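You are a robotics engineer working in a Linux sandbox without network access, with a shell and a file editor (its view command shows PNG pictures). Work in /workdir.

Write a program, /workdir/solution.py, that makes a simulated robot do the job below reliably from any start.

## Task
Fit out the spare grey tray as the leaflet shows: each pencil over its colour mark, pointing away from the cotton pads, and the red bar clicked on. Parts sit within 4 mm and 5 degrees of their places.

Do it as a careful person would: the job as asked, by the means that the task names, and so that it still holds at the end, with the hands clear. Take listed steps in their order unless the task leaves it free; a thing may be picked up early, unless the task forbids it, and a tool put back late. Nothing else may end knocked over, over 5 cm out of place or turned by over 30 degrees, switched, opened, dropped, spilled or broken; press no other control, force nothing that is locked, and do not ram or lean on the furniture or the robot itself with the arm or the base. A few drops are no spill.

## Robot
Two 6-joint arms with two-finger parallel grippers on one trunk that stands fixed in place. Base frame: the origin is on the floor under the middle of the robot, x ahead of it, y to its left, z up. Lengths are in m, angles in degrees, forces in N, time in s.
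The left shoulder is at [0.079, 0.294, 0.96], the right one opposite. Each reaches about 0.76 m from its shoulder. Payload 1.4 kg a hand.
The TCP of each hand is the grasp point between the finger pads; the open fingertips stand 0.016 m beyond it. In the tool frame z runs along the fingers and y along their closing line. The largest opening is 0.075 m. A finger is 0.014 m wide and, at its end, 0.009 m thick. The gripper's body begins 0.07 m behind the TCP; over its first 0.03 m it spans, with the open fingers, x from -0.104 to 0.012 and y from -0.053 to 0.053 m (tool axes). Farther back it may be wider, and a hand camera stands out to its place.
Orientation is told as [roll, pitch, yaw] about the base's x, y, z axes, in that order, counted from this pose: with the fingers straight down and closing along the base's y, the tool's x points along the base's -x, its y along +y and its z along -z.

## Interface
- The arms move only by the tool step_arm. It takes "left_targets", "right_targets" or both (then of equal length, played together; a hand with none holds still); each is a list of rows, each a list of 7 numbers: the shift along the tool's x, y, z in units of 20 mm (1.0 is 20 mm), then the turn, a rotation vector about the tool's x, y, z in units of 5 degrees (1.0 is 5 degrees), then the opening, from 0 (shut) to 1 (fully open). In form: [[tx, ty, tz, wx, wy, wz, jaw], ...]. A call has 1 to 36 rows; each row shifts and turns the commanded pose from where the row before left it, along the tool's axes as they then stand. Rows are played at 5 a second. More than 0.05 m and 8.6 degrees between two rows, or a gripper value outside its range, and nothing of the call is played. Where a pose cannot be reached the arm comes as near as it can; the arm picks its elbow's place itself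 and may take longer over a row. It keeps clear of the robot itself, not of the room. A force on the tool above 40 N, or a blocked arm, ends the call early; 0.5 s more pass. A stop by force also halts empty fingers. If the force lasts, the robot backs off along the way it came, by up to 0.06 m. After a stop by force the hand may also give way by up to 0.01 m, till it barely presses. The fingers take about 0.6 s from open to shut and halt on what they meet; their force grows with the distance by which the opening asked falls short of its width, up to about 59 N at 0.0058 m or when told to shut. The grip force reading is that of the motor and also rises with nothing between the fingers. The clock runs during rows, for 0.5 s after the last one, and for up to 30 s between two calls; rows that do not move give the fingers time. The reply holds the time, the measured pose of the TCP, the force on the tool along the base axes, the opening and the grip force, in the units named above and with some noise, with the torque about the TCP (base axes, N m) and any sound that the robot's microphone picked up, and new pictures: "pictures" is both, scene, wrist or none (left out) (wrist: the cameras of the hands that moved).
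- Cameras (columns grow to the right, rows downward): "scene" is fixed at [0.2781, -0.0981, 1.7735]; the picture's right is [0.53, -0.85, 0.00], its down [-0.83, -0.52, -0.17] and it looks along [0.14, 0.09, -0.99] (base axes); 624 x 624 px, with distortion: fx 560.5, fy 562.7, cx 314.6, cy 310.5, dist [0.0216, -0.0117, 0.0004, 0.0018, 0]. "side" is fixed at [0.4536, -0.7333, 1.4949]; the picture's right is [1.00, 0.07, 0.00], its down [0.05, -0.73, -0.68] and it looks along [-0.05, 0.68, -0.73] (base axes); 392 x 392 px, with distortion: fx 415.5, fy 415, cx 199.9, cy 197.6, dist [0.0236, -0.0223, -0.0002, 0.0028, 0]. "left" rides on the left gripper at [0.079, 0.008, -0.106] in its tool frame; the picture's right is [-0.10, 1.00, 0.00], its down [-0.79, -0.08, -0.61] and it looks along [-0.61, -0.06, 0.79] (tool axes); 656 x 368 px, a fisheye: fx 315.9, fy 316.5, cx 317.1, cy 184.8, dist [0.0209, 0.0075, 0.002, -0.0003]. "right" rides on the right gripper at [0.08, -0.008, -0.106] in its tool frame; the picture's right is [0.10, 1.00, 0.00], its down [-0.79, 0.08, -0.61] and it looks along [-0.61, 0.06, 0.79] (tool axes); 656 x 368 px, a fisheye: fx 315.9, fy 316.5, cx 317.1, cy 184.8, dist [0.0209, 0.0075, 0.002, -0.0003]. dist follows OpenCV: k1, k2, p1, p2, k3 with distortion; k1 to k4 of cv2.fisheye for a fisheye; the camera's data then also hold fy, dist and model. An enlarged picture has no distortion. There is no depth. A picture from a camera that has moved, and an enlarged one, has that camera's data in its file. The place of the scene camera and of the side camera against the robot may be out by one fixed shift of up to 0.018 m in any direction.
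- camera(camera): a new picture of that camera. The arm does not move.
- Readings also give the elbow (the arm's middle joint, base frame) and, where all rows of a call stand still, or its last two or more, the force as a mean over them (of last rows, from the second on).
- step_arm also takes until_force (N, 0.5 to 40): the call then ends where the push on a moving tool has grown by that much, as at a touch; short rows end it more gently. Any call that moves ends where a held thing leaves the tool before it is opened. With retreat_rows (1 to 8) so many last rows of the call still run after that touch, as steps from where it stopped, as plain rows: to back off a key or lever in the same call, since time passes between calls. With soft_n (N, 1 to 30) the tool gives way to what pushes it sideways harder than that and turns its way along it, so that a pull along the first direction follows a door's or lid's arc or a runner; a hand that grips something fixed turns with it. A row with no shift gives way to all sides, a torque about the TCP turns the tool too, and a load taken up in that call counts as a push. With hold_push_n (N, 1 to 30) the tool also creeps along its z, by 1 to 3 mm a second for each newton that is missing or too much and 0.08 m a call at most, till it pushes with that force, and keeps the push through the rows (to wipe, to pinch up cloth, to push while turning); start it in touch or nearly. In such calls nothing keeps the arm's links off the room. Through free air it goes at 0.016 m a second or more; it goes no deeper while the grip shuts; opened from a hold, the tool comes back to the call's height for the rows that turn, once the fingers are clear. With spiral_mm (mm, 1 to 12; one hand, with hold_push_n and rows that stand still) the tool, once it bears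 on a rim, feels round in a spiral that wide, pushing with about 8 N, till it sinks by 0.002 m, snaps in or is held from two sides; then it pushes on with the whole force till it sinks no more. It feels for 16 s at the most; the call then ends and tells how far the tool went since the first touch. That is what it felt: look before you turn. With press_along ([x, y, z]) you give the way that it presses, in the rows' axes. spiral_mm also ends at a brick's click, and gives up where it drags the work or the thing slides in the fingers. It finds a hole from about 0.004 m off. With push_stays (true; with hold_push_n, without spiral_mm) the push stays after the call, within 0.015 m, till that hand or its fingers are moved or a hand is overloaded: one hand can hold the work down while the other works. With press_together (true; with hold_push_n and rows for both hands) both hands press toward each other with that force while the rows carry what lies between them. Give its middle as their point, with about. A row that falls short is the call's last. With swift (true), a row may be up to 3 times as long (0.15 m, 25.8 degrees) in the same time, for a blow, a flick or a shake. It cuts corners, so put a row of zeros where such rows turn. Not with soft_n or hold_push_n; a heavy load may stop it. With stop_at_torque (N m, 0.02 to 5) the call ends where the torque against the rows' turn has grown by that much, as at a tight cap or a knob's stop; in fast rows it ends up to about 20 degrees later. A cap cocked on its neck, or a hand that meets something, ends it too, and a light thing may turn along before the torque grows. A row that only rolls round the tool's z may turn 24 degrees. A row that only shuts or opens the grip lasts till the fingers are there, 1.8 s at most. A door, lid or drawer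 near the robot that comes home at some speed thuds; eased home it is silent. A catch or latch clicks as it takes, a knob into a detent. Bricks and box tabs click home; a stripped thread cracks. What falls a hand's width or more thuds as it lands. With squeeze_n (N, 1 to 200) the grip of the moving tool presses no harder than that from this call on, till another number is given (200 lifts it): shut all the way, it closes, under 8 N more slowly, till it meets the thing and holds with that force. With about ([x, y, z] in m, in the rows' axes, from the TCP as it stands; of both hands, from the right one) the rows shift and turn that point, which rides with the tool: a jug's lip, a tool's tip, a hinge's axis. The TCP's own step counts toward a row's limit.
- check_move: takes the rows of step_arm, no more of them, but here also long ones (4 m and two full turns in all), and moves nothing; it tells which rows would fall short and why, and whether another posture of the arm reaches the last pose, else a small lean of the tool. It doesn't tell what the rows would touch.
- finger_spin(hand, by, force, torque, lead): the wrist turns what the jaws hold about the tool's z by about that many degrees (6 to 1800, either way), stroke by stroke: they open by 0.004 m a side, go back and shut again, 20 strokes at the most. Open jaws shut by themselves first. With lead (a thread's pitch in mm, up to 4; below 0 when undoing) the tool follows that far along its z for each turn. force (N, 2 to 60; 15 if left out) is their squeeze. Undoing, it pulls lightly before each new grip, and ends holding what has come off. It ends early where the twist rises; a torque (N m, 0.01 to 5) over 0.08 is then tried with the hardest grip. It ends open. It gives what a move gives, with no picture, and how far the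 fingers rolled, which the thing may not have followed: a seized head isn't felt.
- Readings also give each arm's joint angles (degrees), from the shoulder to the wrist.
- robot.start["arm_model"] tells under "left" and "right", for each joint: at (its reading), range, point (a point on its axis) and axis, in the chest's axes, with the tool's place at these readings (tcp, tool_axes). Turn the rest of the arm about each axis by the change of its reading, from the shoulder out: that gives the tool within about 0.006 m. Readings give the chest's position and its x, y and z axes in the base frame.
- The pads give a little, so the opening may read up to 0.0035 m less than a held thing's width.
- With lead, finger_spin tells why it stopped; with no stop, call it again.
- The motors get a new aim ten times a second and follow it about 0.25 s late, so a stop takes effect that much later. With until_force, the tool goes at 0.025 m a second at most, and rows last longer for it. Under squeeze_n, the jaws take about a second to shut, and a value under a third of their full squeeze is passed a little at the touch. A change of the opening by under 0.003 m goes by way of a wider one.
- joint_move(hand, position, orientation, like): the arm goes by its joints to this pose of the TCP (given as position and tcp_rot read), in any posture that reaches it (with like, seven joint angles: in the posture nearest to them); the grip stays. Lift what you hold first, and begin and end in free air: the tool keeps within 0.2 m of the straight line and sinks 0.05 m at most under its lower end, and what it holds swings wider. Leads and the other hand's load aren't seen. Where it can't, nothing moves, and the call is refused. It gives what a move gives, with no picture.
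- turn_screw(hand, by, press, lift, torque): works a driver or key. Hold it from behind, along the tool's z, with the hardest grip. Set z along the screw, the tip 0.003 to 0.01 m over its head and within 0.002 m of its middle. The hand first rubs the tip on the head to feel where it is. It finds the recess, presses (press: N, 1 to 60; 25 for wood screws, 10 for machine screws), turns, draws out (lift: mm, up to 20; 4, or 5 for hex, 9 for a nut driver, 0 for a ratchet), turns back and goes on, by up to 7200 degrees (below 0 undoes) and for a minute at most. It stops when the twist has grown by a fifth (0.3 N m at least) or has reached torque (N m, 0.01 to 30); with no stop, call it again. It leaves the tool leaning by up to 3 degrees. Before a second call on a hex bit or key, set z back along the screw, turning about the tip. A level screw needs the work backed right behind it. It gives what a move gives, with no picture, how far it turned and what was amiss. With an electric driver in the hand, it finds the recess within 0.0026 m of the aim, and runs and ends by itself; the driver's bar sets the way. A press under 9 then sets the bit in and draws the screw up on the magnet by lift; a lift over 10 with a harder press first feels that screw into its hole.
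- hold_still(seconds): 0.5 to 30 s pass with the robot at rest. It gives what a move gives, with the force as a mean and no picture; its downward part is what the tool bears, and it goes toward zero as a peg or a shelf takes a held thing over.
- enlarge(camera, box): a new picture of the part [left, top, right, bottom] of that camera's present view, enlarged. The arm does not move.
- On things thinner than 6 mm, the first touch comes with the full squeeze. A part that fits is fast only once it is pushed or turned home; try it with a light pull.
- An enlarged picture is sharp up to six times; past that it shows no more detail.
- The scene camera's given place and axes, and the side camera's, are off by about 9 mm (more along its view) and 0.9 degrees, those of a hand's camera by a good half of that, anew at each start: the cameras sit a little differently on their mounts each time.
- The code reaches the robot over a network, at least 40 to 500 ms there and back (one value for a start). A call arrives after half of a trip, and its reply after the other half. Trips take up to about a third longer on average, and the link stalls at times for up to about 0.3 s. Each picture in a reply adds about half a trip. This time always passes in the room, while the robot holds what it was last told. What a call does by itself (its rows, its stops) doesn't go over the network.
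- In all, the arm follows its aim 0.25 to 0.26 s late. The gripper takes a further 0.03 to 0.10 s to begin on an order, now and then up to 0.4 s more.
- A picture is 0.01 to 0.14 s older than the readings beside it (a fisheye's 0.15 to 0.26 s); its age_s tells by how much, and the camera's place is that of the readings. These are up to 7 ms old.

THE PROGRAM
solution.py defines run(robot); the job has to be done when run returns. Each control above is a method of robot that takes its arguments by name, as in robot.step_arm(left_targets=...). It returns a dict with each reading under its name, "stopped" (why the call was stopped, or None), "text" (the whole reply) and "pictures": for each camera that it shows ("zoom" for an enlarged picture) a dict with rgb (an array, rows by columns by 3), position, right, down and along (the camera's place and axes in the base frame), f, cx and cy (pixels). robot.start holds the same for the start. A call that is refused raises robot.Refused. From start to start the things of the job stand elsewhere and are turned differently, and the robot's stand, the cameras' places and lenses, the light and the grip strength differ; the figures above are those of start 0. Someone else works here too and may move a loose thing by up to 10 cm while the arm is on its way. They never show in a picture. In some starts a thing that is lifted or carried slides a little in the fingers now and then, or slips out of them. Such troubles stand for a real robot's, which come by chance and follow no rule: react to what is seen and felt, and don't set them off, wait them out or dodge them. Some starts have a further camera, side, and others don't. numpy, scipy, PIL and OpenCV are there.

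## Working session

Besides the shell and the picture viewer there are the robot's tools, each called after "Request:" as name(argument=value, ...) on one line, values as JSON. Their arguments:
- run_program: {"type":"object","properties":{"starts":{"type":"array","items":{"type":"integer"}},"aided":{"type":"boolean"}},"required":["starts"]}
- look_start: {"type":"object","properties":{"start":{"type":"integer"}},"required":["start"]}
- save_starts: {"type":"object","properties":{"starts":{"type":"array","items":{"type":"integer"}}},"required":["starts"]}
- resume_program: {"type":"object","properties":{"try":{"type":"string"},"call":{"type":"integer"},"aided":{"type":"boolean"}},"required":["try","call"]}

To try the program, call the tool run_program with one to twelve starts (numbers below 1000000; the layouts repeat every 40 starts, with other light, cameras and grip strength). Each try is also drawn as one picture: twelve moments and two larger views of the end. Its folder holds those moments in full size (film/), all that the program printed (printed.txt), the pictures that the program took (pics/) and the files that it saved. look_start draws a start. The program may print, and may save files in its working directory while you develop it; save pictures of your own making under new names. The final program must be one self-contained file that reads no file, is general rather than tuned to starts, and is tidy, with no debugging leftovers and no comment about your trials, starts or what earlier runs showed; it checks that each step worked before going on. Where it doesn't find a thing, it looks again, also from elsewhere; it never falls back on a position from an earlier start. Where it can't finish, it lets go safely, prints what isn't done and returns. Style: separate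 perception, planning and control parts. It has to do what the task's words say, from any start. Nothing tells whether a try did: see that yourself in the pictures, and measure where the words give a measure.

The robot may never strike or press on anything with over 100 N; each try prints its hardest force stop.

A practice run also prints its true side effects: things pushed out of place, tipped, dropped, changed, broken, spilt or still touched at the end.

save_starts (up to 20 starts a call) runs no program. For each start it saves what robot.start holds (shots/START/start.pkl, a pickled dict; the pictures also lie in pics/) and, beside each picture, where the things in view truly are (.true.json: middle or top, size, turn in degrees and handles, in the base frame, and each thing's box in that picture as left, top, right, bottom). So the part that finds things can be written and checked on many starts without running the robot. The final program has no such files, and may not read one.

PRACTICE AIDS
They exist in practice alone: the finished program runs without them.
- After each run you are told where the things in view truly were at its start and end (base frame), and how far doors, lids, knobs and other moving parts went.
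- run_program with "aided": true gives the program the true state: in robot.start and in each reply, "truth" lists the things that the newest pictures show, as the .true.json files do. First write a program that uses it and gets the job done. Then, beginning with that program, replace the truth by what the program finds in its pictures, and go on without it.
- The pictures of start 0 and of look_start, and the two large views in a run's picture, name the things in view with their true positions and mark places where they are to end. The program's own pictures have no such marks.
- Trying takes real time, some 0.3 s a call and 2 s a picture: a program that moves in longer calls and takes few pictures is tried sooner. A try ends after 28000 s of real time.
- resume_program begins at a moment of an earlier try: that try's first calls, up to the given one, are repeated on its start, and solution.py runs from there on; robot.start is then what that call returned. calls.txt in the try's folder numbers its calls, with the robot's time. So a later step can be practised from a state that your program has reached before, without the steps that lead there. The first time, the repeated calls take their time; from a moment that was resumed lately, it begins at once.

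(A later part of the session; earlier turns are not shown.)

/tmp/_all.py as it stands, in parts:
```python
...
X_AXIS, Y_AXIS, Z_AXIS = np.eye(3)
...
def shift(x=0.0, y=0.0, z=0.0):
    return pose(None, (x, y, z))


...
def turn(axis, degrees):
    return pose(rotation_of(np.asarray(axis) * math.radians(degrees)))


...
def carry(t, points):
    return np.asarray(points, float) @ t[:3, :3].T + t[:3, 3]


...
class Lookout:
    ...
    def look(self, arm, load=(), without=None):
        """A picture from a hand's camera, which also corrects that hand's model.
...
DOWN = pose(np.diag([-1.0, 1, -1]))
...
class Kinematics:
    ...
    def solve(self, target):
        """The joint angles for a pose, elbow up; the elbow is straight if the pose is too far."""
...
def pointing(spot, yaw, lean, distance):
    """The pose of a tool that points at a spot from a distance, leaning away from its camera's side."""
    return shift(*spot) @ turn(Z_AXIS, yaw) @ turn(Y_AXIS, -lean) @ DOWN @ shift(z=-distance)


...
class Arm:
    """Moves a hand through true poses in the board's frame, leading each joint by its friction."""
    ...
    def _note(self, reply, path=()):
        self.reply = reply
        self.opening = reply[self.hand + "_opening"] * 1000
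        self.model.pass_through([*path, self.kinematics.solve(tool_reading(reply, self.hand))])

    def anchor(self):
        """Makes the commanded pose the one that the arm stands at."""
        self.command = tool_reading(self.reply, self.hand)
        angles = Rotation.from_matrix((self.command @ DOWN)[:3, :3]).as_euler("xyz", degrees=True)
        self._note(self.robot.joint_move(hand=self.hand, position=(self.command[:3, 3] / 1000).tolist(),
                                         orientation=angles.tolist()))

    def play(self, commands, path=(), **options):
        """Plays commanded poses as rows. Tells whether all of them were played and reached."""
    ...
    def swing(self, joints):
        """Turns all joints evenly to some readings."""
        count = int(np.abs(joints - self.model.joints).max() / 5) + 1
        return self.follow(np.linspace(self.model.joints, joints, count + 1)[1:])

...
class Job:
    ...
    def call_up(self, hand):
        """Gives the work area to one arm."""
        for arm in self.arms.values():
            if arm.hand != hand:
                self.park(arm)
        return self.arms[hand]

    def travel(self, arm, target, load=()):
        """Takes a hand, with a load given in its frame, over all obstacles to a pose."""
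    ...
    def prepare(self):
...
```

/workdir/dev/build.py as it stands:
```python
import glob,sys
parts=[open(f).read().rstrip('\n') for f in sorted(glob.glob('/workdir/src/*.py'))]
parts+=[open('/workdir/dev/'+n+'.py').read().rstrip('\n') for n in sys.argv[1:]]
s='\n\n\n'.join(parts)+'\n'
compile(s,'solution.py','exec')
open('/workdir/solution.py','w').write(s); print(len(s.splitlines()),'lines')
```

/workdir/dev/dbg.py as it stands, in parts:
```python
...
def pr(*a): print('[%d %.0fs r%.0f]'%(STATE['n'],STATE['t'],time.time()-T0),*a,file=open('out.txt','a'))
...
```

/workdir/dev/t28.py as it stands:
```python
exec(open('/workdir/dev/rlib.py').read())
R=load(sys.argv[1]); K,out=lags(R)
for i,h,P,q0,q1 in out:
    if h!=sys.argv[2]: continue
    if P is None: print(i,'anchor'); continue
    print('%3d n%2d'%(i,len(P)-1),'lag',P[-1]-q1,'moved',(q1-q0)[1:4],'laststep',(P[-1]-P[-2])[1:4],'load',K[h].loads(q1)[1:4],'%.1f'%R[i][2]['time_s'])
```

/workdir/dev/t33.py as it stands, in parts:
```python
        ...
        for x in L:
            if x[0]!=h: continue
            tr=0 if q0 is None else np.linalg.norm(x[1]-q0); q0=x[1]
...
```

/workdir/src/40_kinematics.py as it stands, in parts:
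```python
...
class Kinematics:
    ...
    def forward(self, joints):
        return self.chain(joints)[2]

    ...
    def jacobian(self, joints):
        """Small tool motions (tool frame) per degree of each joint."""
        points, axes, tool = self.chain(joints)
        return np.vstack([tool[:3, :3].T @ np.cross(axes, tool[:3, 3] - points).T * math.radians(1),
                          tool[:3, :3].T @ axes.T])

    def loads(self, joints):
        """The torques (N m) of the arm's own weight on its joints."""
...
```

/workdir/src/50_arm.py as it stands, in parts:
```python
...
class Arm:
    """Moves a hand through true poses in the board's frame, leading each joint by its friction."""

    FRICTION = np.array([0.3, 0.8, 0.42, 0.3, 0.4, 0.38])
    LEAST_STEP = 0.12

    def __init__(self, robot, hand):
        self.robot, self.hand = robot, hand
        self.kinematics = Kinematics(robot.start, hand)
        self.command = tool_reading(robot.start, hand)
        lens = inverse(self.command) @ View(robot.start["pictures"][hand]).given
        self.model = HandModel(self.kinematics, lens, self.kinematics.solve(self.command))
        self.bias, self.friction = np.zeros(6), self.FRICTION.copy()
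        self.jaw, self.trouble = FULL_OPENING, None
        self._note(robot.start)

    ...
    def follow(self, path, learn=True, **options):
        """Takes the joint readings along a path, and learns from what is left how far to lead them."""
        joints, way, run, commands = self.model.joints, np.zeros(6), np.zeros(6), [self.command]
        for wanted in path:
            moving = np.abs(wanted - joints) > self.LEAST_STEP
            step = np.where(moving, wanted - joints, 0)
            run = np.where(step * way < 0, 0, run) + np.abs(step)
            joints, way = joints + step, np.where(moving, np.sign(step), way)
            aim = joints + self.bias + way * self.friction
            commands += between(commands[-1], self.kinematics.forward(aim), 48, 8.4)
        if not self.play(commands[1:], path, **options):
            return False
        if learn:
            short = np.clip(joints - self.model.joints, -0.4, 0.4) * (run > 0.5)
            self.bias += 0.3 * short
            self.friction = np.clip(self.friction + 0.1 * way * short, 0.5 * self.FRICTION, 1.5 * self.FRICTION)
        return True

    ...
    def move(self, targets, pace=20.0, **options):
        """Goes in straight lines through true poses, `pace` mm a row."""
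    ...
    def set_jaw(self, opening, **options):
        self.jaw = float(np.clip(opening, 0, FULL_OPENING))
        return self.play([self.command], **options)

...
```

```bash
cd /workdir; sed -i 's/            if x\[0\]!=h: continue/            if x[0]!=h or x[1][2]<25: continue/' dev/t33.py; OMP_NUM_THREADS=1 python dev/t33.py 2>&1 | tail -22
```

```text
mad [0.2  0.25 0.35 0.25 0.16 0.22] rms [0.23 0.31 0.4  0.28 0.18 0.24]
[[-0.01 -0.19  0.05  0.07  0.02 -0.01 -0.76  0.25  0.25  0.14  0.46  0.3   0.45  0.44  0.08]
 [ 0.08 -0.09 -0.34  0.35 -0.   -0.12  0.78 -0.51  0.26  0.1   0.52  0.46  0.43  0.38  0.08]
 [ 0.14 -0.16  0.04 -0.1   0.1   0.02 -1.93  1.06  0.21  0.18  0.49  0.47  0.47  0.47  0.07]
 [-0.15 -0.29 -0.09  0.27 -0.13 -0.18  1.54 -0.46  0.21  0.17  0.42  0.41  0.49  0.39  0.07]
 [-0.13  0.   -0.39  0.25  0.09  0.08  0.54  0.32  0.19  0.14  0.38  0.17  0.38  0.36  0.07]
 [-0.03 -0.04 -0.13  0.09  0.08 -0.07  0.81  0.69  0.28  0.12  0.38  0.3   0.3   0.44  0.07]
 [-0.17  0.07 -0.64  0.24  0.02 -0.02  0.98 -1.53  0.12  0.09  0.38  0.26  0.36  0.27  0.08]
 [-0.01  0.03 -0.36  0.02  0.11 -0.01  0.02  0.26  0.25  0.07  0.46  0.4   0.31  0.4   0.07]]
-0.9368573509091214
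mad [0.16 0.23 0.36 0.25 0.16 0.19] rms [0.2  0.31 0.41 0.28 0.18 0.21]
[[-0.01 -0.12 -0.02  0.07  0.01 -0.03 -0.29  0.06  0.28  0.14  0.41  0.3   0.45  0.42  0.07]
 [ 0.06 -0.01 -0.12  0.03  0.   -0.13  0.58  0.88  0.27  0.14  0.51  0.45  0.43  0.38  0.08]
 [ 0.12 -0.16  0.07 -0.11  0.1   0.01 -0.54  0.29  0.23  0.17  0.47  0.48  0.47  0.43  0.07]
 [-0.1  -0.08 -0.08  0.01 -0.1  -0.11  0.38  0.81  0.22  0.17  0.43  0.41  0.48  0.4   0.07]
 [-0.14 -0.02 -0.11 -0.    0.02  0.03  0.33  1.63  0.21  0.13  0.41  0.19  0.42  0.37  0.07]
 [-0.06  0.   -0.05  0.    0.04 -0.09  0.37  0.98  0.26  0.11  0.43  0.31  0.34  0.39  0.07]
 [-0.14  0.07 -0.26 -0.04 -0.03 -0.01  0.33  0.13  0.17  0.1   0.43  0.27  0.33  0.29  0.09]
 [-0.02 -0.03 -0.1  -0.06  0.05 -0.    0.18  0.81  0.25  0.1   0.49  0.39  0.36  0.39  0.07]]
[0.059, 0.325, 0.062, 0.013, 0.066, 0.202, 0.007, 0.256, 0.072, 0.095, 0.144, 0.151, 0.089, 0.648] -1.024531434426532
```

```bash
cd /workdir; python - <<'E'
p='src/40_kinematics.py'; s=open(p).read()
s+='''

class Lag:
    """How far the joints' readings stay behind their commands: a Kalman filter.

    The state is an offset of each joint, an offset of the tool (outward and up), the friction of
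    each joint, and the share of the shoulder's load that adds to its friction.
    """

    START = np.r_[np.zeros(8), 0.25, 0.14, 0.45, 0.35, 0.42, 0.4, 0.072]
    SPREAD = np.r_[[0.15] * 6, 1.2, 1.2, [0.06] * 6, 0.015]
    DRIFT = np.r_[[0.02] * 6, 0.12, 0.2, [0.007] * 6, 0.0]
    JITTER = np.array([0.08, 0.1, 0.15, 0.15, 0.1, 0.1])

    def __init__(self, kinematics):
        self.kinematics = kinematics
        self.state, self.covariance = self.START.copy(), np.diag(self.SPREAD ** 2)

    def _slopes(self, joints, way):
        shifts = self.kinematics.forward(joints)[:3, :3].T @ turn(Z_AXIS, joints[0])[:3, [0, 2]]
        shifts = np.linalg.lstsq(self.kinematics.jacobian(joints), np.pad(shifts, ((0, 3), (0, 0))), rcond=0.003)[0]
        return np.column_stack([np.eye(6), shifts, np.diag(way), way * np.abs(self.kinematics.loads(joints)) * np.eye(6)[1]])

    def expected(self, joints, way):
        """The lag of joints that last moved in these ways (1, -1, or 0 for none)."""
        return self._slopes(joints, way) @ self.state

    def learn(self, joints, way, lag, travel):
        """Takes in the lag that was left after some degrees of travel, for the joints that moved."""
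        self.covariance += np.diag(self.DRIFT ** 2) * (0.25 + min(travel, 60) / 30)
        slopes = self._slopes(joints, way)[way != 0]
        error = lag[way != 0] - slopes @ self.state
        noise = np.diag(self.JITTER[way != 0] ** 2) + 0.4 * np.outer(slopes[:, 6], slopes[:, 6])
        weight = np.linalg.inv(slopes @ self.covariance @ slopes.T + noise)
        gain = self.covariance @ slopes.T @ weight / max(1.0, error @ weight @ error / 8)
        self.state = self.state + gain @ error
        self.covariance = self.covariance - gain @ slopes @ self.covariance
'''
open(p,'w').write(s)
p='src/50_arm.py'; s=open(p).read()
s=s.replace("    FRICTION = np.array([0.3, 0.8, 0.42, 0.3, 0.4, 0.38])\n","")
s=s.replace("        self.bias, self.friction = np.zeros(6), self.FRICTION.copy()\n","        self.lag = Lag(self.kinematics)\n")
s=s.replace("aim = joints + self.bias + way * self.friction","aim = joints + self.lag.expected(joints, way)")
s=s.replace('''            short = np.clip(joints - self.model.joints, -0.4, 0.4) * (run > 0.5)
            self.bias += 0.3 * short
            self.friction = np.clip(self.friction + 0.1 * way * short, 0.5 * self.FRICTION, 1.5 * self.FRICTION)
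''','''            self.lag.learn(joints, way * (run > 0.5), aim - self.model.joints, np.linalg.norm(run))
''')
open(p,'w').write(s)
E
cat > dev/x7.py <<'E'
def _run(robot):
    J=Job(robot); J.prepare()
    for h,spot in(('left',(120,170)),('right',(120,-200))):
        a=J.call_up(h)
        for op in (0,40):
            a.set_jaw(op); J.travel(a,pointing((*spot,0),0,10 if op else 0,50)); J.lookout.look(a)
            for z in (10,7,4,2,0,-2,-4,-6):
                a.move([pointing((*spot,z),0,10 if op else 0,16)],3,learn=False); pr('touch',h,op,z,carry(a.pose,(0,0,16)))
            a.move([shift(z=40)@a.pose])
        if h=='left':
            a.set_jaw(30); J.travel(a,pointing((160,55,0),0,20,60)); J.lookout.look(a)
            for z in (16,13,11,9,7):
                a.move([pointing((160,55,z),0,20,16)],3); a.set_jaw(0,squeeze_n=8); pr('rail',z,carry(a.pose,(0,0,16)),a.opening); a.set_jaw(30)
            a.move([shift(z=40)@a.pose])
        a.set_jaw(75)
E
python dev/build.py dbg x7
```

```text
2066 lines
```

Request:
run_program(starts=[0,3], aided=true)

```text
start 0: the program ran to its end; ended at 199 s after 107 calls; force stops 0; side effects: none; picture: runs/016_start0/film.png
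truly, at the start (base frame, m): tray divider middle [0.531, 0.025, 0.761], turned -90.0 degrees; pencil rest middle [0.559, -0.342, 0.757], turned -174.0 degrees; pencil rest middle [0.585, -0.123, 0.757], turned -85.0 degrees; carmine studio pencil middle [0.422, 0.18, 0.767], turned -90.0 degrees; tangerine studio pencil middle [0.536, 0.18, 0.767], turned 90.0 degrees; lemon studio pencil middle [0.308, 0.18, 0.767], turned -90.0 degrees; leaf studio pencil middle [0.498, 0.18, 0.767], turned -90.0 degrees; turquoise studio pencil middle [0.384, 0.18, 0.767], turned 90.0 degrees; cobalt studio pencil middle [0.574, 0.18, 0.767], turned -90.0 degrees; plum studio pencil middle [0.346, 0.18, 0.767], turned -90.0 degrees; blush studio pencil middle [0.46, 0.18, 0.767], turned -90.0 degrees; banded cotton pad bundle middle [0.299, -0.408, 0.76], turned 48.0 degrees; pink block eraser middle [0.576, -0.173, 0.755], turned -52.0 degrees; green block eraser middle [0.452, -0.388, 0.755], turned -61.0 degrees; clip bar middle [0.603, -0.073, 0.757], turned 96.0 degrees; pencil project board middle [0.441, -0.06, 0.754], turned -90.0 degrees
truly, at the end (base frame, m): tray divider middle [0.531, 0.025, 0.761], turned -90.0 degrees; pencil rest middle [0.559, -0.342, 0.757], turned -174.0 degrees; pencil rest middle [0.585, -0.123, 0.757], turned -85.0 degrees; carmine studio pencil middle [0.422, 0.18, 0.767], turned -90.0 degrees; tangerine studio pencil middle [0.536, 0.18, 0.767], turned 90.0 degrees; lemon studio pencil middle [0.308, 0.18, 0.767], turned -90.0 degrees; leaf studio pencil middle [0.498, 0.18, 0.767], turned -90.0 degrees; turquoise studio pencil middle [0.384, 0.18, 0.767], turned 90.0 degrees; cobalt studio pencil middle [0.574, 0.179, 0.767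], turned -90.0 degrees; plum studio pencil middle [0.346, 0.18, 0.767], turned -90.0 degrees; blush studio pencil middle [0.46, 0.18, 0.767], turned -90.0 degrees; banded cotton pad bundle middle [0.299, -0.408, 0.759], turned 48.0 degrees; pink block eraser middle [0.576, -0.174, 0.755], turned -52.0 degrees; green block eraser middle [0.452, -0.388, 0.755], turned -61.0 degrees; clip bar middle [0.603, -0.074, 0.757], turned 96.0 degrees; spare grey tray middle [0.356, -0.095, 0.763], turned -90.0 degrees

start 3: the program ran to its end; ended at 216 s after 107 calls; force stops 0; side effects: none; picture: runs/016_start3/film.png
truly, at the start (base frame, m): tray divider middle [0.481, 0.175, 0.761], turned -90.0 degrees; pencil rest middle [0.582, 0.109, 0.755], turned -117.0 degrees; pencil rest middle [0.481, 0.045, 0.757], turned -90.0 degrees; carmine studio pencil middle [0.372, 0.33, 0.767], turned -90.0 degrees; tangerine studio pencil middle [0.486, 0.33, 0.767], turned 90.0 degrees; lemon studio pencil middle [0.258, 0.33, 0.767], turned -90.0 degrees; leaf studio pencil middle [0.448, 0.33, 0.767], turned -90.0 degrees; turquoise studio pencil middle [0.334, 0.33, 0.767], turned 90.0 degrees; cobalt studio pencil middle [0.524, 0.33, 0.767], turned -90.0 degrees; plum studio pencil middle [0.296, 0.33, 0.767], turned -90.0 degrees; blush studio pencil middle [0.41, 0.33, 0.767], turned -90.0 degrees; banded cotton pad bundle middle [0.476, -0.129, 0.76], turned -127.0 degrees; pink block eraser middle [0.317, -0.268, 0.752], turned 50.0 degrees; green block eraser middle [0.44, -0.304, 0.747], turned 20.0 degrees; clip bar middle [0.557, -0.02, 0.757], turned -99.0 degrees; spare grey tray middle [0.306, 0.055, 0.763], turned -90.0 degrees
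truly, at the end (base frame, m): tray divider middle [0.481, 0.175, 0.761], turned -90.0 degrees; pencil rest middle [0.582, 0.109, 0.755], turned -117.0 degrees; pencil rest middle [0.481, 0.045, 0.757], turned -90.0 degrees; carmine studio pencil middle [0.372, 0.33, 0.767], turned -90.0 degrees; tangerine studio pencil middle [0.486, 0.33, 0.767], turned 90.0 degrees; lemon studio pencil middle [0.258, 0.33, 0.767], turned -90.0 degrees; leaf studio pencil middle [0.448, 0.33, 0.767], turned -90.0 degrees; turquoise studio pencil middle [0.334, 0.33, 0.767], turned 90.0 degrees; cobalt studio pencil middle [0.524, 0.33, 0.767], turned -90.0 degrees; plum studio pencil middle [0.296, 0.33, 0.767], turned -90.0 degrees; blush studio pencil middle [0.41, 0.331, 0.767], turned -90.0 degrees; banded cotton pad bundle middle [0.476, -0.129, 0.76], turned -127.0 degrees; pink block eraser middle [0.317, -0.268, 0.752], turned 50.0 degrees; green block eraser middle [0.44, -0.304, 0.747], turned 20.0 degrees; clip bar middle [0.557, -0.02, 0.757], turned -99.0 degrees; spare grey tray middle [0.306, 0.055, 0.763], turned -90.0 degrees
```

```bash
cd /workdir; for r in runs/016*; do grep -h "touch\|rail\|mount\|look\|Trace\|Error\|END" $r/out.txt | tail -48| cut -c1-150; done
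```

```text
[26 68s r74]  look r 0.83 537  [-17.89  -2.42  -8.65   0.41  -4.73   2.81] open 75.3
[28 72s r78]  look r 0.86 685  [-1.95  5.95 -0.08 -0.29  0.3   0.1 ] open 75.3
[30 77s r83]  look r 0.85 398  [-0.12 -3.77 -4.4  -0.27  0.03 -0.04] open 75.3
[32 81s r87]  look r 0.86 530  [-0.75 -0.21  0.26  0.05  0.04 -0.  ] open 75.3
[32 81s r87] mount [ 3.57 -7.64 -5.85 -0.82 -0.06 -0.08] off [ 0.69 -0.17 -0.33 -2.58  0.8  -1.24]
[38 99s r101]  look l 0.80 782  [-1.79 -1.22 -0.68 -0.06  0.42 -0.18] open 0.0
[39 102s r102] touch left 0 10 [120.49 168.83  10.66]
[40 103s r103] touch left 0 7 [120.08 170.75   5.71]
[41 104s r103] touch left 0 4 [120.19 170.79   4.43]
[42 105s r105] touch left 0 2 [121.38 170.28   2.25]
[43 106s r105] touch left 0 0 [121.04 170.42   1.89]
[44 107s r106] touch left 0 -2 [121.18 170.41   0.64]
[45 108s r108] touch left 0 -4 [121.04 170.48   0.27]
[46 109s r109] touch left 0 -6 [120.72 170.04  -0.04]
[50 114s r115]  look l 0.83 708  [-0.99  0.93 -1.14 -0.05  0.37  0.21] open 39.8
[51 117s r117] touch left 40 10 [120.47 169.96   9.69]
[52 118s r118] touch left 40 7 [122.06 169.82   9.2 ]
[53 119s r119] touch left 40 4 [120.76 170.55   5.43]
[54 120s r120] touch left 40 2 [119.73 170.91   2.31]
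[55 120s r121] touch left 40 0 [119.76 170.8    2.33]
[56 122s r122] touch left 40 -2 [122.28 169.02   2.09]
[57 123s r124] touch left 40 -4 [121.95 169.19   0.97]
[58 124s r126] touch left 40 -6 [121.81 169.27   1.02]
[62 129s r133]  look l 0.81 537  [ 0.77 -0.14  0.7  -0.07 -0.11 -0.06] open 30.1
[64 135s r137] rail 16 [159.07  56.57   9.48] 0.0
[67 139s r140] rail 13 [160.03  55.95  11.68] 0.0
[70 143s r143] rail 11 [160.86  53.23  15.33] 0.0
[73 148s r147] rail 9 [159.81  55.52   3.12] 14.6
[76 152s r152] rail 7 [160.07  54.89   3.  ] 14.6
[85 173s r169]  look r 0.82 309  [-3.78 -2.41 -2.3   0.03  0.16  0.06] open 0.1
[86 175s r171] touch right 0 10 [ 120.32 -201.24   10.2 ]
[87 176s r172] touch right 0 7 [ 120.48 -200.66    8.61]
[88 178s r173] touch right 0 4 [ 119.86 -200.55    4.39]
[89 178s r174] touch right 0 2 [ 118.31 -200.56    1.39]
[90 179s r176] touch right 0 0 [ 118.17 -200.58    0.68]
[91 180s r177] touch right 0 -2 [ 118.25 -200.3     0.19]
[92 181s r179] touch right 0 -4 [ 117.6  -200.28   -0.59]
[93 182s r180] touch right 0 -6 [ 117.5  -200.28   -0.58]
[97 187s r185]  look r 0.83 305  [-1.88  0.21 -0.59 -0.    0.26 -0.  ] open 40.2
[98 190s r187] touch right 40 10 [ 117.99 -200.14    9.28]
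[99 190s r188] touch right 40 7 [ 118.61 -200.09    5.82]
[100 191s r189] touch right 40 4 [ 118.23 -200.51    3.27]
[101 192s r189] touch right 40 2 [ 119.43 -200.47    3.16]
[102 193s r191] touch right 40 0 [ 119.32 -200.93    1.21]
[103 194s r192] touch right 40 -2 [ 119.41 -200.52    0.24]
[104 195s r193] touch right 40 -4 [ 119.07 -200.57    0.09]
[105 196s r195] touch right 40 -6 [ 118.9  -200.67    0.  ]
[107 199s r197] END
[26 70s r76]  look r 0.79 318  [23.75 -2.88  0.16 -2.99  0.44 -0.08] open 75.0
[28 74s r80]  look r 0.84 564  [ 2.87 -2.13  0.29 -0.55 -0.19  0.04] open 75.0
[30 80s r85]  look r 0.75 408  [ 0.09  1.21 -0.37 -0.14  0.13 -0.14] open 75.0
[32 84s r89]  look r 0.91 251  [ 1.81  0.29 -0.83  0.06 -0.01  0.11] open 75.0
[32 84s r90] mount [-2.   -1.99  8.12 -0.8   0.15 -0.43] off [ 0.15  0.07 -0.23  2.18  0.22  0.21]
[38 103s r104]  look l 0.84 757  [-1.39 -0.85 -1.3  -0.53  0.55  0.09] open 0.2
[39 106s r105] touch left 0 10 [117.97 170.74   9.5 ]
[40 107s r106] touch left 0 7 [118.97 170.15   7.5 ]
[41 108s r107] touch left 0 4 [119.32 170.08   5.59]
[42 109s r108] touch left 0 2 [117.84 170.39   1.75]
[43 110s r109] touch left 0 0 [119.53 170.06   1.49]
[44 111s r109] touch left 0 -2 [119.64 170.04  -0.41]
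[45 112s r110] touch left 0 -4 [119.62 169.78  -1.1 ]
[46 113s r112] touch left 0 -6 [119.32 169.82  -1.51]
[50 118s r118]  look l 0.86 662  [-0.74  0.61  0.4  -0.03  0.17  0.01] open 40.2
[51 121s r119] touch left 40 10 [120.19 169.88   9.95]
[52 122s r121] touch left 40 7 [120.66 169.58   7.5 ]
[53 123s r122] touch left 40 4 [118.86 170.19   4.31]
[54 124s r123] touch left 40 2 [120.19 169.67   2.1 ]
[55 125s r125] touch left 40 0 [120.53 169.37   2.  ]
[56 126s r126] touch left 40 -2 [120.03 169.46   0.28]
[57 127s r128] touch left 40 -4 [119.85 169.76  -0.22]
[58 128s r130] touch left 40 -6 [119.84 169.8   -0.32]
[62 133s r136]  look l 0.82 438  [-0.25  0.11 -0.41  0.09  0.02 -0.02] open 30.2
[64 139s r140] rail 16 [159.65  54.98  15.61] 0.3
[67 143s r143] rail 13 [160.93  55.11  12.4 ] 0.1
[70 148s r147] rail 11 [159.86  55.85  10.57] 0.1
[73 152s r150] rail 9 [160.6   54.97   6.79] 14.8
[76 156s r155] rail 7 [157.95  55.81   5.22] 14.8
[85 177s r172]  look r 0.89 281  [ 0.57 -1.07  1.02  0.35 -0.   -0.3 ] open 0.0
[86 180s r174] touch right 0 10 [ 120.69 -200.58   23.74]
[87 182s r176] touch right 0 7 [ 120.6  -200.59   23.32]
[88 184s r179] touch right 0 4 [ 120.52 -200.53   23.2 ]
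[89 186s r183] touch right 0 2 [ 120.56 -200.47   23.16]
[90 188s r186] touch right 0 0 [ 120.45 -200.46   22.65]
[91 191s r189] touch right 0 -2 [ 120.39 -200.44   22.43]
[92 194s r193] touch right 0 -4 [ 120.36 -200.42   22.22]
[93 196s r196] touch right 0 -6 [ 120.5  -200.58   22.22]
[97 202s r202]  look r 0.90 300  [ 0.1   0.35 -0.83  0.12  0.13 -0.06] open 39.9
[98 204s r204] touch right 40 10 [ 120.87 -201.11   10.42]
[99 206s r206] touch right 40 7 [ 120.78 -200.65    8.98]
[100 207s r207] touch right 40 4 [ 120.54 -200.41    8.45]
[101 208s r209] touch right 40 2 [ 120.13 -200.14    8.23]
[102 209s r211] touch right 40 0 [ 120.06 -200.08    7.96]
[103 211s r212] touch right 40 -2 [ 120.16 -200.07    7.77]
[104 212s r214] touch right 40 -4 [ 120.62 -200.25    7.68]
[105 214s r215] touch right 40 -6 [ 120.49 -199.96    7.4 ]
[107 216s r217] END
```

```bash
cd /workdir; python dev/t28.py 016_start0 left | sed -n '/^ 36/,$p' | head -44 | cut -c1-140; sed -n '/^\[62 /,/^\[78 /p' runs/016_start0/out.txt | cut -c1-120
```

```text
 36 n19 lag [ 0.23  0.87 -0.87 -0.27  0.32  0.26] moved [ 4.14 -3.11 -1.36] laststep [ 0.24 -0.18 -0.  ] load [6.38 4.84 0.16] 95.3
 37 n13 lag [-0.    1.14 -1.04 -0.06 -0.62  0.28] moved [ 54.5  -42.02 -11.78] laststep [0. 0. 0.] load [12.    4.8   0.14] 98.5
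 38 n 1 lag [-0.    1.14 -1.04 -0.06 -0.62  0.28] moved [0. 0. 0.] laststep [0. 0. 0.] load [12.    4.8   0.14] 99.3
 39 n 8 lag [-0.19  0.62  1.07 -0.9  -0.16  0.3 ] moved [ 1.96  1.43 -3.57] laststep [ 0.2   0.26 -0.51] load [12.07  4.76  0.15] 102.1
 40 n 2 lag [-0.27 -1.12  0.17 -0.24 -0.03 -0.09] moved [ 0.07  1.15 -1.13] laststep [-0.14  0.57 -0.51] load [12.05  4.74  0.15] 103.1
 41 n 1 lag [ 0.05  0.12  0.11 -0.33 -0.12 -0.12] moved [-0.02  0.29 -0.36] laststep [ 1.22  0.23 -0.46] load [12.05  4.74  0.15] 104.0
 42 n 1 lag [ 0.18  1.14 -0.15  0.16 -0.03 -0.1 ] moved [ 0.04  0.4  -0.8 ] laststep [ 1.06  0.15 -0.3 ] load [12.05  4.74  0.16] 104.8
 43 n 1 lag [ 0.05  1.07 -0.39  0.09 -0.07 -0.03] moved [ 0.24 -0.49  0.48] laststep [ 0.17 -0.72  0.4 ] load [12.06  4.74  0.15] 105.6
 44 n 2 lag [ 0.19  1.23  0.55 -0.72 -0.03 -0.11] moved [ 0.    0.05 -0.19] laststep [ 0.12  0.21 -0.28] load [12.06  4.74  0.16] 106.6
 45 n 2 lag [ 0.26  1.4   0.71 -1.05 -0.07 -0.14] moved [ 0.01 -0.03  0.03] laststep [ 0.15  0.25 -0.33] load [12.06  4.74  0.16] 107.6
 46 n 3 lag [ 0.25  1.58  0.75 -1.26 -0.07 -0.08] moved [-0.01  0.08 -0.08] laststep [ 0.14  0.21 -0.32] load [12.06  4.74  0.16] 108.8
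 47 n 2 lag [-0.25 -2.3   0.41 -0.4  -0.16 -0.07] moved [-1.06 -5.29  7.51] laststep [-1.09 -2.43  3.53] load [12.06  4.79  0.12] 109.8
 48 n 1 lag [-0.12 -1.35  0.13 -0.11 -0.07 -0.06] moved [-0.95  0.29 -0.28] laststep [0. 0. 0.] load [12.04  4.83  0.15] 110.9
 49 n 7 lag [ 0.29  0.71  0.6  -0.51  0.5   0.13] moved [-13.85  27.25 -22.18] laststep [ 2.71  1.14 -2.16] load [11.06  4.82  0.38] 113.0
 50 n 1 lag [ 0.28  0.81  0.42 -0.33  0.47  0.22] moved [-0.1   0.18 -0.18] laststep [0. 0. 0.] load [11.05  4.82  0.38] 113.8
 51 n 9 lag [ 0.06  0.63 -0.15 -0.52  0.36 -0.38] moved [ 3.55 -0.98 -2.72] laststep [ 0.38  0.   -0.31] load [11.27  4.75  0.39] 116.7
 52 n 1 lag [ 0.06  0.11  0.63 -0.42  0.09 -0.17] moved [-0.15  0.3  -0.55] laststep [-0.68  1.08 -0.46] load [11.26  4.76  0.4 ] 117.6
 53 n 2 lag [ 0.13  0.99  0.37 -0.43 -0.07 -0.2 ] moved [ 0.39  0.43 -0.45] laststep [ 0.21  0.23 -0.27] load [11.26  4.73  0.39] 118.6
 54 n 2 lag [ 0.29  1.14  0.04 -0.24 -0.02 -0.1 ] moved [ 0.06  0.43 -0.49] laststep [ 0.18  0.57 -0.19] load [11.25  4.71  0.39] 119.6
 55 n 1 lag [ 0.3   1.32 -0.79 -0.53  0.08 -0.01] moved [ 0.02 -0.07 -0.01] laststep [ 0.21 -0.89 -0.3 ] load [11.25  4.71  0.39] 120.4
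 56 n 2 lag [ 0.27  1.19 -0.11 -0.77 -0.11  0.17] moved [ 0.34 -0.58 -0.05] laststep [ 0.3  -0.59 -0.24] load [11.29  4.73  0.4 ] 121.5
 57 n 3 lag [ 0.06  1.37  0.94 -1.01 -0.02 -0.09] moved [ 0.02  0.03 -0.06] laststep [ 0.17  0.17 -0.19] load [11.29  4.73  0.4 ] 122.7
 58 n 3 lag [-0.02  1.73  0.76 -1.09 -0.08 -0.16] moved [-0.14  0.27 -0.22] laststep [ 0.2   0.19 -0.27] load [11.28  4.72  0.4 ] 123.9
 59 n 2 lag [-0.02 -0.87 -1.15  0.55  0.05  0.  ] moved [-3.63 -2.22  6.15] laststep [-1.66 -1.64  3.31] load [11.15  4.88  0.39] 125.1
 60 n 1 lag [-0.04 -0.81 -0.79  0.26  0.09 -0.01] moved [-0.06 -0.36  0.29] laststep [0. 0. 0.] load [11.15  4.89  0.39] 126.1
 61 n 8 lag [ 0.05  0.15  1.47 -0.98  0.38  0.04] moved [ 18.23 -34.67   9.89] laststep [-0.02  2.24 -2.01] load [12.71  5.26  0.56] 128.5
 62 n 1 lag [ 0.05  0.24  1.27 -0.87  0.39  0.04] moved [-0.09  0.2  -0.11] laststep [0. 0. 0.] load [12.7   5.26  0.56] 129.3
 63 n10 lag [-0.29 -0.06  1.49 -0.86 -0.53 -0.54] moved [ 10.33 -15.11   4.76] laststep [ 1.42 -2.31  0.87] load [13.04  5.24  0.56] 132.4
 64 n 1 lag [-0.21  0.03 -0.12  0.24 -0.23 -0.36] moved [-0.09  1.61 -1.1 ] laststep [0. 0. 0.] load [13.03  5.24  0.55] 134.8
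 65 n 1 lag [-0.2  -0.11  0.85 -0.55 -0.01 -0.35] moved [ 0.14 -0.97  0.79] laststep [0. 0. 0.] load [13.03  5.24  0.55] 135.8
 66 n 1 lag [ 0.11 -2.14  1.92 -1.23  0.67 -0.16] moved [-0.54  1.44 -1.21] laststep [-2.57  2.51 -1.9 ] load [13.03  5.25  0.56] 136.6
 67 n 1 lag [ 0.06 -1.34  0.57 -0.53  0.54 -0.16] moved [-0.8   1.35 -0.7 ] laststep [0. 0. 0.] load [13.02  5.26  0.56] 139.0
 68 n 1 lag [ 0.06 -1.28  0.41 -0.35  0.48 -0.15] moved [-0.06  0.16 -0.18] laststep [0. 0. 0.] load [13.02  5.26  0.56] 140.0
 69 n 1 lag [ 0.15 -1.3   0.7  -0.75  0.08 -0.11] moved [-0.21  0.54 -0.25] laststep [-0.24  0.83 -0.65] load [13.01  5.26  0.56] 140.8
 70 n 1 lag [ 0.11  0.76 -2.67  1.52  0.15 -0.15] moved [-2.07  3.38 -2.26] laststep [0. 0. 0.] load [12.98  5.28  0.59] 143.2
 71 n 1 lag [ 0.1   0.84 -2.86  1.62  0.15 -0.15] moved [-0.08  0.19 -0.1 ] laststep [0. 0. 0.] load [12.98  5.28  0.59] 144.2
 72 n 3 lag [-0.26  0.23  0.73 -0.48  0.13  0.05] moved [ 2.79 -3.99  2.32] laststep [ 0.7  -0.99  0.55] load [13.03  5.25  0.56] 145.4
 73 n 1 lag [-0.21  1.09 -1.99  1.58  0.08  0.04] moved [-0.87  2.72 -2.06] laststep [0. 0. 0.] load [13.01  5.26  0.56] 147.8
 74 n 1 lag [-0.16  1.2  -2.17  1.29 -0.23  0.11] moved [-0.11  0.18  0.29] laststep [0. 0. 0.] load [13.    5.25  0.56] 148.8
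 75 n 2 lag [-0.27  0.19  0.73 -0.54 -0.48 -0.35] moved [ 0.79 -2.17  1.21] laststep [ 1.27 -0.56  0.33] load [13.02  5.26  0.56] 149.8
 76 n 1 lag [-0.25  1.07 -1.7   1.4  -0.29 -0.35] moved [-0.89  2.43 -1.94] laststep [0. 0. 0.] load [13.01  5.27  0.57] 151.6
 77 n 1 lag [-0.25  1.16 -1.89  1.51 -0.3  -0.35] moved [-0.08  0.19 -0.11] laststep [0. 0. 0.] load [13.01  5.27  0.57] 152.6
 78 n 2 lag [-0.09 -0.36  0.91 -0.29 -0.05 -0.05] moved [  1.95 -11.61  10.2 ] laststep [-0.51 -3.43  3.95] load [12.98  5.19  0.56] 153.6
 79 n 1 lag [-0.22  2.07 -2.89  1.48 -0.02 -0.1 ] moved [-2.44  3.8  -1.77] laststep [0. 0. 0.] load [12.95  5.22  0.57] 154.7
[62 129s r133]  look l 0.81 537  [ 0.77 -0.14  0.7  -0.07 -0.11 -0.06] open 30.1
[63 132s r135]    move [0.44 0.05 0.27 0.04 0.04 0.13] F [-0.5, 0.3, -0.1]
[64 135s r137]    jaw 0.0 -> 0.0 10.9
[64 135s r137] rail 16 [159.07  56.57   9.48] 0.0
[65 136s r138]    jaw 30.0 -> 30.1 0.1
[66 137s r138]    move [-0.22  0.74 -2.63  0.02  0.42  0.01] F [2.3, -1.5, -1.2]
[67 139s r140]    jaw 0.0 -> 0.0 11.8
[67 139s r140] rail 13 [160.03  55.95  11.68] 0.0
[68 140s r141]    jaw 30.0 -> 29.9 0.1
[69 141s r142]    move [-0.71  0.14  0.1   0.07  0.18 -0.1 ] F [0.6, 0.0, -0.1]
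[70 143s r143]    jaw 0.0 -> 0.0 11.0
[70 143s r143] rail 11 [160.86  53.23  15.33] 0.0
[71 144s r144]    jaw 30.0 -> 29.9 0.1
[72 145s r145]    move [-0.04  0.02 -0.74  0.22 -0.04  0.18] F [-1.6, 1.3, 0.7]
[73 148s r147]    jaw 0.0 -> 14.6 6.9
[73 148s r147] rail 9 [159.81  55.52   3.12] 14.6
[74 149s r149]    jaw 30.0 -> 29.8 0.2
[75 150s r150]    move [ 0.    0.25 -0.34  0.11  0.08  0.01] F [0.2, -1.1, 0.5]
[76 152s r152]    jaw 0.0 -> 14.6 5.9
[76 152s r152] rail 7 [160.07  54.89   3.  ] 14.6
[77 153s r153]    jaw 30.0 -> 30.1 0.0
[78 154s r154]    move [-2.57  1.65 -5.75  0.22  0.29  0.01] F [-1.4, 0.4, 1.0]
```

```bash
cd /workdir; cat > dev/x8.py <<'E'
def _run(robot):
    a=Arm(robot,'left'); a.anchor(); K=a.kinematics
    def show(tag):
        q=a.model.joints; c=K.solve(a.command); d=(K.forward(q)-a.command)[:3,3]
        pr('%-10s'%tag,'lag',(c-q)[1:4],'d',d,'t',a.reply['time_s'])
    for r in (430,520,560,575):
      for start in (-30,30 if r<540 else 0):
        if start==0: continue
        P=lambda r,z:shift(r,294,z)@DOWN
        a.swing(K.solve(P(r+start,900))); a.move([P(r,870)],10); pr('--- r',r,start,a.model.joints)
        show('arrive')
        if start>0 or r==560:
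            pass
        for i in range(2): a.play([a.command]); show('still')
        a.play([a.command]*8); show('still8')
        a._note(robot.hold_still(seconds=3)); show('hold')
        a.set_jaw(0); show('close'); a.set_jaw(40); show('open')
        a.set_jaw(0,squeeze_n=25); show('squeeze'); a.set_jaw(40); show('open')
        a.play([K.forward(a.model.joints)]); show('relax')
        a.set_jaw(0,squeeze_n=25); show('squeeze'); a.set_jaw(40,squeeze_n=200); show('open')
E
python dev/build.py dbg x8
```

```text
2071 lines
```

Request:
run_program(starts=[0])

```text
start 0: the program ran to its end; ended at 125 s after 81 calls; force stops 0; side effects: none; picture: runs/017_start0/film.png
truly, at the start (base frame, m): tray divider middle [0.531, 0.025, 0.761], turned -90.0 degrees; pencil rest middle [0.559, -0.342, 0.757], turned -174.0 degrees; pencil rest middle [0.585, -0.123, 0.757], turned -85.0 degrees; carmine studio pencil middle [0.422, 0.18, 0.767], turned -90.0 degrees; tangerine studio pencil middle [0.536, 0.18, 0.767], turned 90.0 degrees; lemon studio pencil middle [0.308, 0.18, 0.767], turned -90.0 degrees; leaf studio pencil middle [0.498, 0.18, 0.767], turned -90.0 degrees; turquoise studio pencil middle [0.384, 0.18, 0.767], turned 90.0 degrees; cobalt studio pencil middle [0.574, 0.18, 0.767], turned -90.0 degrees; plum studio pencil middle [0.346, 0.18, 0.767], turned -90.0 degrees; blush studio pencil middle [0.46, 0.18, 0.767], turned -90.0 degrees; banded cotton pad bundle middle [0.299, -0.408, 0.76], turned 48.0 degrees; pink block eraser middle [0.576, -0.173, 0.755], turned -52.0 degrees; green block eraser middle [0.452, -0.388, 0.755], turned -61.0 degrees; clip bar middle [0.603, -0.073, 0.757], turned 96.0 degrees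; pencil project board middle [0.441, -0.06, 0.754], turned -90.0 degrees
truly, at the end (base frame, m): tray divider middle [0.531, 0.025, 0.761], turned -90.0 degrees; pencil rest middle [0.559, -0.342, 0.757], turned -174.0 degrees; pencil rest middle [0.585, -0.123, 0.757], turned -85.0 degrees; carmine studio pencil middle [0.422, 0.18, 0.767], turned -90.0 degrees; tangerine studio pencil middle [0.536, 0.18, 0.767], turned 90.0 degrees; lemon studio pencil middle [0.308, 0.18, 0.767], turned -90.0 degrees; leaf studio pencil middle [0.498, 0.18, 0.767], turned -90.0 degrees; turquoise studio pencil middle [0.384, 0.18, 0.767], turned 90.0 degrees; cobalt studio pencil middle [0.574, 0.18, 0.767], turned -90.0 degrees; plum studio pencil middle [0.346, 0.18, 0.767], turned -90.0 degrees; blush studio pencil middle [0.46, 0.18, 0.767], turned -90.0 degrees; banded cotton pad bundle middle [0.299, -0.408, 0.76], turned 48.0 degrees; pink block eraser middle [0.576, -0.173, 0.755], turned -52.0 degrees; green block eraser middle [0.452, -0.388, 0.755], turned -61.0 degrees; clip bar middle [0.603, -0.073, 0.757], turned 96.0 degrees; pencil project board middle [0.441, -0.06, 0.754], turned -90.0 degrees
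```

```bash
cd /workdir; grep -v "  jaw\|  move" runs/017_start0/out.txt | sed 's/^\[[^]]*\]//'
```

```text
 --- r 430 -30 [ 0.61 35.2  84.01 61.09 89.8   0.71]
 arrive     lag [ 0.7  -0.55 -0.47] d [-3.81 -0.46  2.76] t 3.9
 still      lag [ 0.71 -0.54 -0.49] d [-3.81 -0.36  2.86] t 4.7
 still      lag [ 0.69 -0.5  -0.51] d [-3.71 -0.36  2.86] t 5.6
 still8     lag [ 0.66 -0.46 -0.52] d [-3.61 -0.26  2.86] t 7.8
 hold       lag [ 0.69 -0.5  -0.42] d [-3.31 -0.16  2.86] t 11.4
 close      lag [ 0.69 -0.51 -0.4 ] d [-3.31  0.14  2.76] t 13.0
 open       lag [ 0.67 -0.47 -0.42] d [-3.21  0.24  2.76] t 14.0
 squeeze    lag [ 0.61 -0.31 -0.23] d [-1.61  0.04  2.86] t 16.4
 open       lag [ 0.61 -0.3  -0.23] d [-1.61 -0.26  2.86] t 17.4
 relax      lag [ 0.06 -0.03 -0.03] d [-0.2  0.3  0.3] t 18.2
 squeeze    lag [ 0.01  0.03 -0.04] d [ 0.  -0.1  0.2] t 20.6
 open       lag [ 0.04  0.01 -0.05] d [-0.1 -0.2  0.3] t 21.6
 --- r 430 30 [ 0.89 35.18 83.75 61.07 89.9   0.79]
 arrive     lag [-1.06  0.59 -0.41] d [-0.2  -0.12 -4.14] t 24.6
 still      lag [-1.02  0.43 -0.29] d [-0.5  -0.32 -4.54] t 25.4
 still      lag [-1.02  0.43 -0.29] d [-0.5  -0.32 -4.54] t 26.2
 still8     lag [-1.    0.39 -0.27] d [-0.6  -0.32 -4.54] t 28.4
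 hold       lag [-0.97  0.37 -0.28] d [-0.7  -0.42 -4.44] t 32.0
 close      lag [-0.88  0.24 -0.24] d [-1.1  -0.12 -4.34] t 33.1
 open       lag [-0.88  0.24 -0.25] d [-1.1  -0.12 -4.34] t 34.0
 squeeze    lag [-0.64 -0.06  0.12] d [-0.8   0.08 -4.24] t 36.5
 open       lag [-0.64 -0.06  0.12] d [-0.8   0.08 -4.24] t 37.5
 relax      lag [-0.01 -0.03  0.04] d [ 0.   0.1 -0.2] t 38.2
 squeeze    lag [-0.01 -0.02  0.02] d [ 0.   0.2 -0.1] t 40.7
 open       lag [ 0.02 -0.05  0.03] d [-0.1  0.2 -0.1] t 41.7
 --- r 520 -30 [ 0.37 62.48 34.77 82.95 90.    0.27]
 arrive     lag [ 0.95 -0.46  0.16] d [ 0.47 -0.9   5.53] t 45.3
 still      lag [ 0.83 -0.2   0.02] d [ 0.67 -0.8   5.63] t 46.1
 still      lag [ 0.77 -0.08 -0.04] d [ 0.77 -0.8   5.63] t 46.9
 still8     lag [ 0.77 -0.08 -0.04] d [ 0.77 -0.7   5.63] t 49.1
 hold       lag [ 0.9  -0.31  0.16] d [ 0.97 -0.5   5.63] t 52.7
 close      lag [ 0.79 -0.11  0.17] d [ 1.57 -0.6   5.53] t 53.7
 open       lag [-0.2   1.39 -0.74] d [ 1.67 -0.2   4.03] t 54.9
 squeeze    lag [-0.08  0.89 -0.67] d [ 0.37 -0.    3.13] t 57.3
 open       lag [-0.19  1.02 -0.79] d [ 0.17 -0.3   2.83] t 58.3
 relax      lag [-0.07  0.12 -0.15] d [-0.3 -0.1  0. ] t 59.1
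 squeeze    lag [ 0.2  -0.36  0.35] d [ 0.5 -0.1 -0. ] t 61.5
 open       lag [ 0.27 -0.48  0.41] d [ 0.4  0.1 -0. ] t 62.5
 EXTRA [('left hand out of reach, approached as far as the arm can', 'row 4 (row 4: joint 4 at its end (1 is at the shoulder); short by 0.005 m and 0.0 degrees)')]
 --- r 520 30 [ 0.62 62.57 34.79 82.54 89.9   0.72]
 arrive     lag [-1.55  0.9  -0.49] d [-1.03  3.89 -8.37] t 65.5
 still      lag [-1.67  1.09 -0.66] d [-1.23  3.99 -8.47] t 66.3
 still      lag [-1.68  1.09 -0.66] d [-1.23  3.89 -8.47] t 67.2
 still8     lag [-1.68  1.13 -0.69] d [-1.23  3.79 -8.37] t 69.3
 hold       lag [-1.64  1.09 -0.69] d [-1.33  3.59 -8.17] t 73.0
 close      lag [-0.84 -0.2   0.2 ] d [-1.13  3.29 -7.37] t 74.0
 open       lag [-0.85 -0.17  0.08] d [-1.53  3.29 -7.27] t 75.0
 squeeze    lag [-0.48 -0.49  0.33] d [-1.13  1.69 -5.77] t 77.3
 open       lag [-0.65 -0.2   0.11] d [-1.23  1.69 -5.87] t 78.3
 relax      lag [ 0.35 -1.47  1.02] d [-0.7  0.9 -3.4] t 79.1
 squeeze    lag [ 0.33 -1.76  0.94] d [-2.2  0.7 -4.6] t 81.7
 open       lag [ 0.38 -1.83  1.05] d [-1.9  1.  -4.5] t 82.7
 EXTRA [('left hand out of reach, approached as far as the arm can', 'row 5 (row 5: joint 4 at its end (1 is at the shoulder); short by 0.006 m and 0.0 degrees)')]
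 --- r 560 -30 [ 0.45 71.18 19.78 88.43 89.8   0.25]
 arrive     lag [ 3.27 -5.37  2.68] d [ 0.2  -1.52  4.97] t 86.9
 still      lag [ 2.93 -4.75  2.3 ] d [-0.   -1.42  4.77] t 87.7
 still      lag [ 2.98 -4.88  2.38] d [-0.   -1.42  4.67] t 88.5
 still8     lag [ 3.03 -5.01  2.45] d [-0.   -1.32  4.57] t 90.7
 hold       lag [ 3.08 -5.13  2.53] d [-0.   -1.12  4.47] t 94.3
 close      lag [ 2.76 -5.71  2.83] d [-1.2  -0.82 -0.33] t 95.3
 open       lag [ 3.16 -6.41  3.13] d [-1.5  -0.62  0.07] t 96.3
 squeeze    lag [ 3.75 -8.78  4.51] d [-2.6  -0.22 -4.73] t 98.7
 open       lag [ 3.75 -8.78  4.51] d [-2.6  -0.12 -4.73] t 99.7
 relax      lag [ 0.7  -2.35  1.35] d [-1.2 -0.4 -3.9] t 100.5
 squeeze    lag [ 1.11 -2.61  1.5 ] d [-0.7 -0.7 -1.7] t 103.1
 open       lag [ 1.   -2.48  1.17] d [-1.8 -0.6 -1.8] t 104.1
 --- r 575 -30 [ 0.63 71.52 20.14 87.94 89.9   0.63]
 arrive     lag [ 3.35 -5.69  2.74] d [-0.41  0.99  4.4 ] t 107.2
 still      lag [ 2.89 -4.75  2.25] d [-0.21  1.09  4.5 ] t 108.0
 still      lag [ 2.89 -4.74  2.25] d [-0.21  0.99  4.5 ] t 108.9
 still8     lag [ 2.65 -4.27  2.01] d [-0.11  0.89  4.5 ] t 111.1
 hold       lag [ 3.53 -6.05  3.01] d [-0.11  0.79  4.4 ] t 114.7
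 close      lag [ 2.97 -6.64  3.57] d [-0.81  0.79 -2.6 ] t 115.7
 open       lag [ 3.59 -8.78  4.78] d [-1.81  0.99 -6.2 ] t 116.7
 squeeze    lag [ 4.34 -8.82  4.88] d [-0.11  0.69 -0.5 ] t 119.1
 open       lag [ 4.56 -9.32  4.85] d [-1.51  0.39 -0.5 ] t 120.1
 relax      lag [-0.14  0.01  0.03] d [-0.1  0.5 -1.1] t 120.9
 squeeze    lag [ 0.7  -3.02  1.72] d [-2.1  0.5 -6.6] t 123.6
 open       lag [ 0.68 -2.94  1.66] d [-2.1  0.8 -6.4] t 124.6
 END
```

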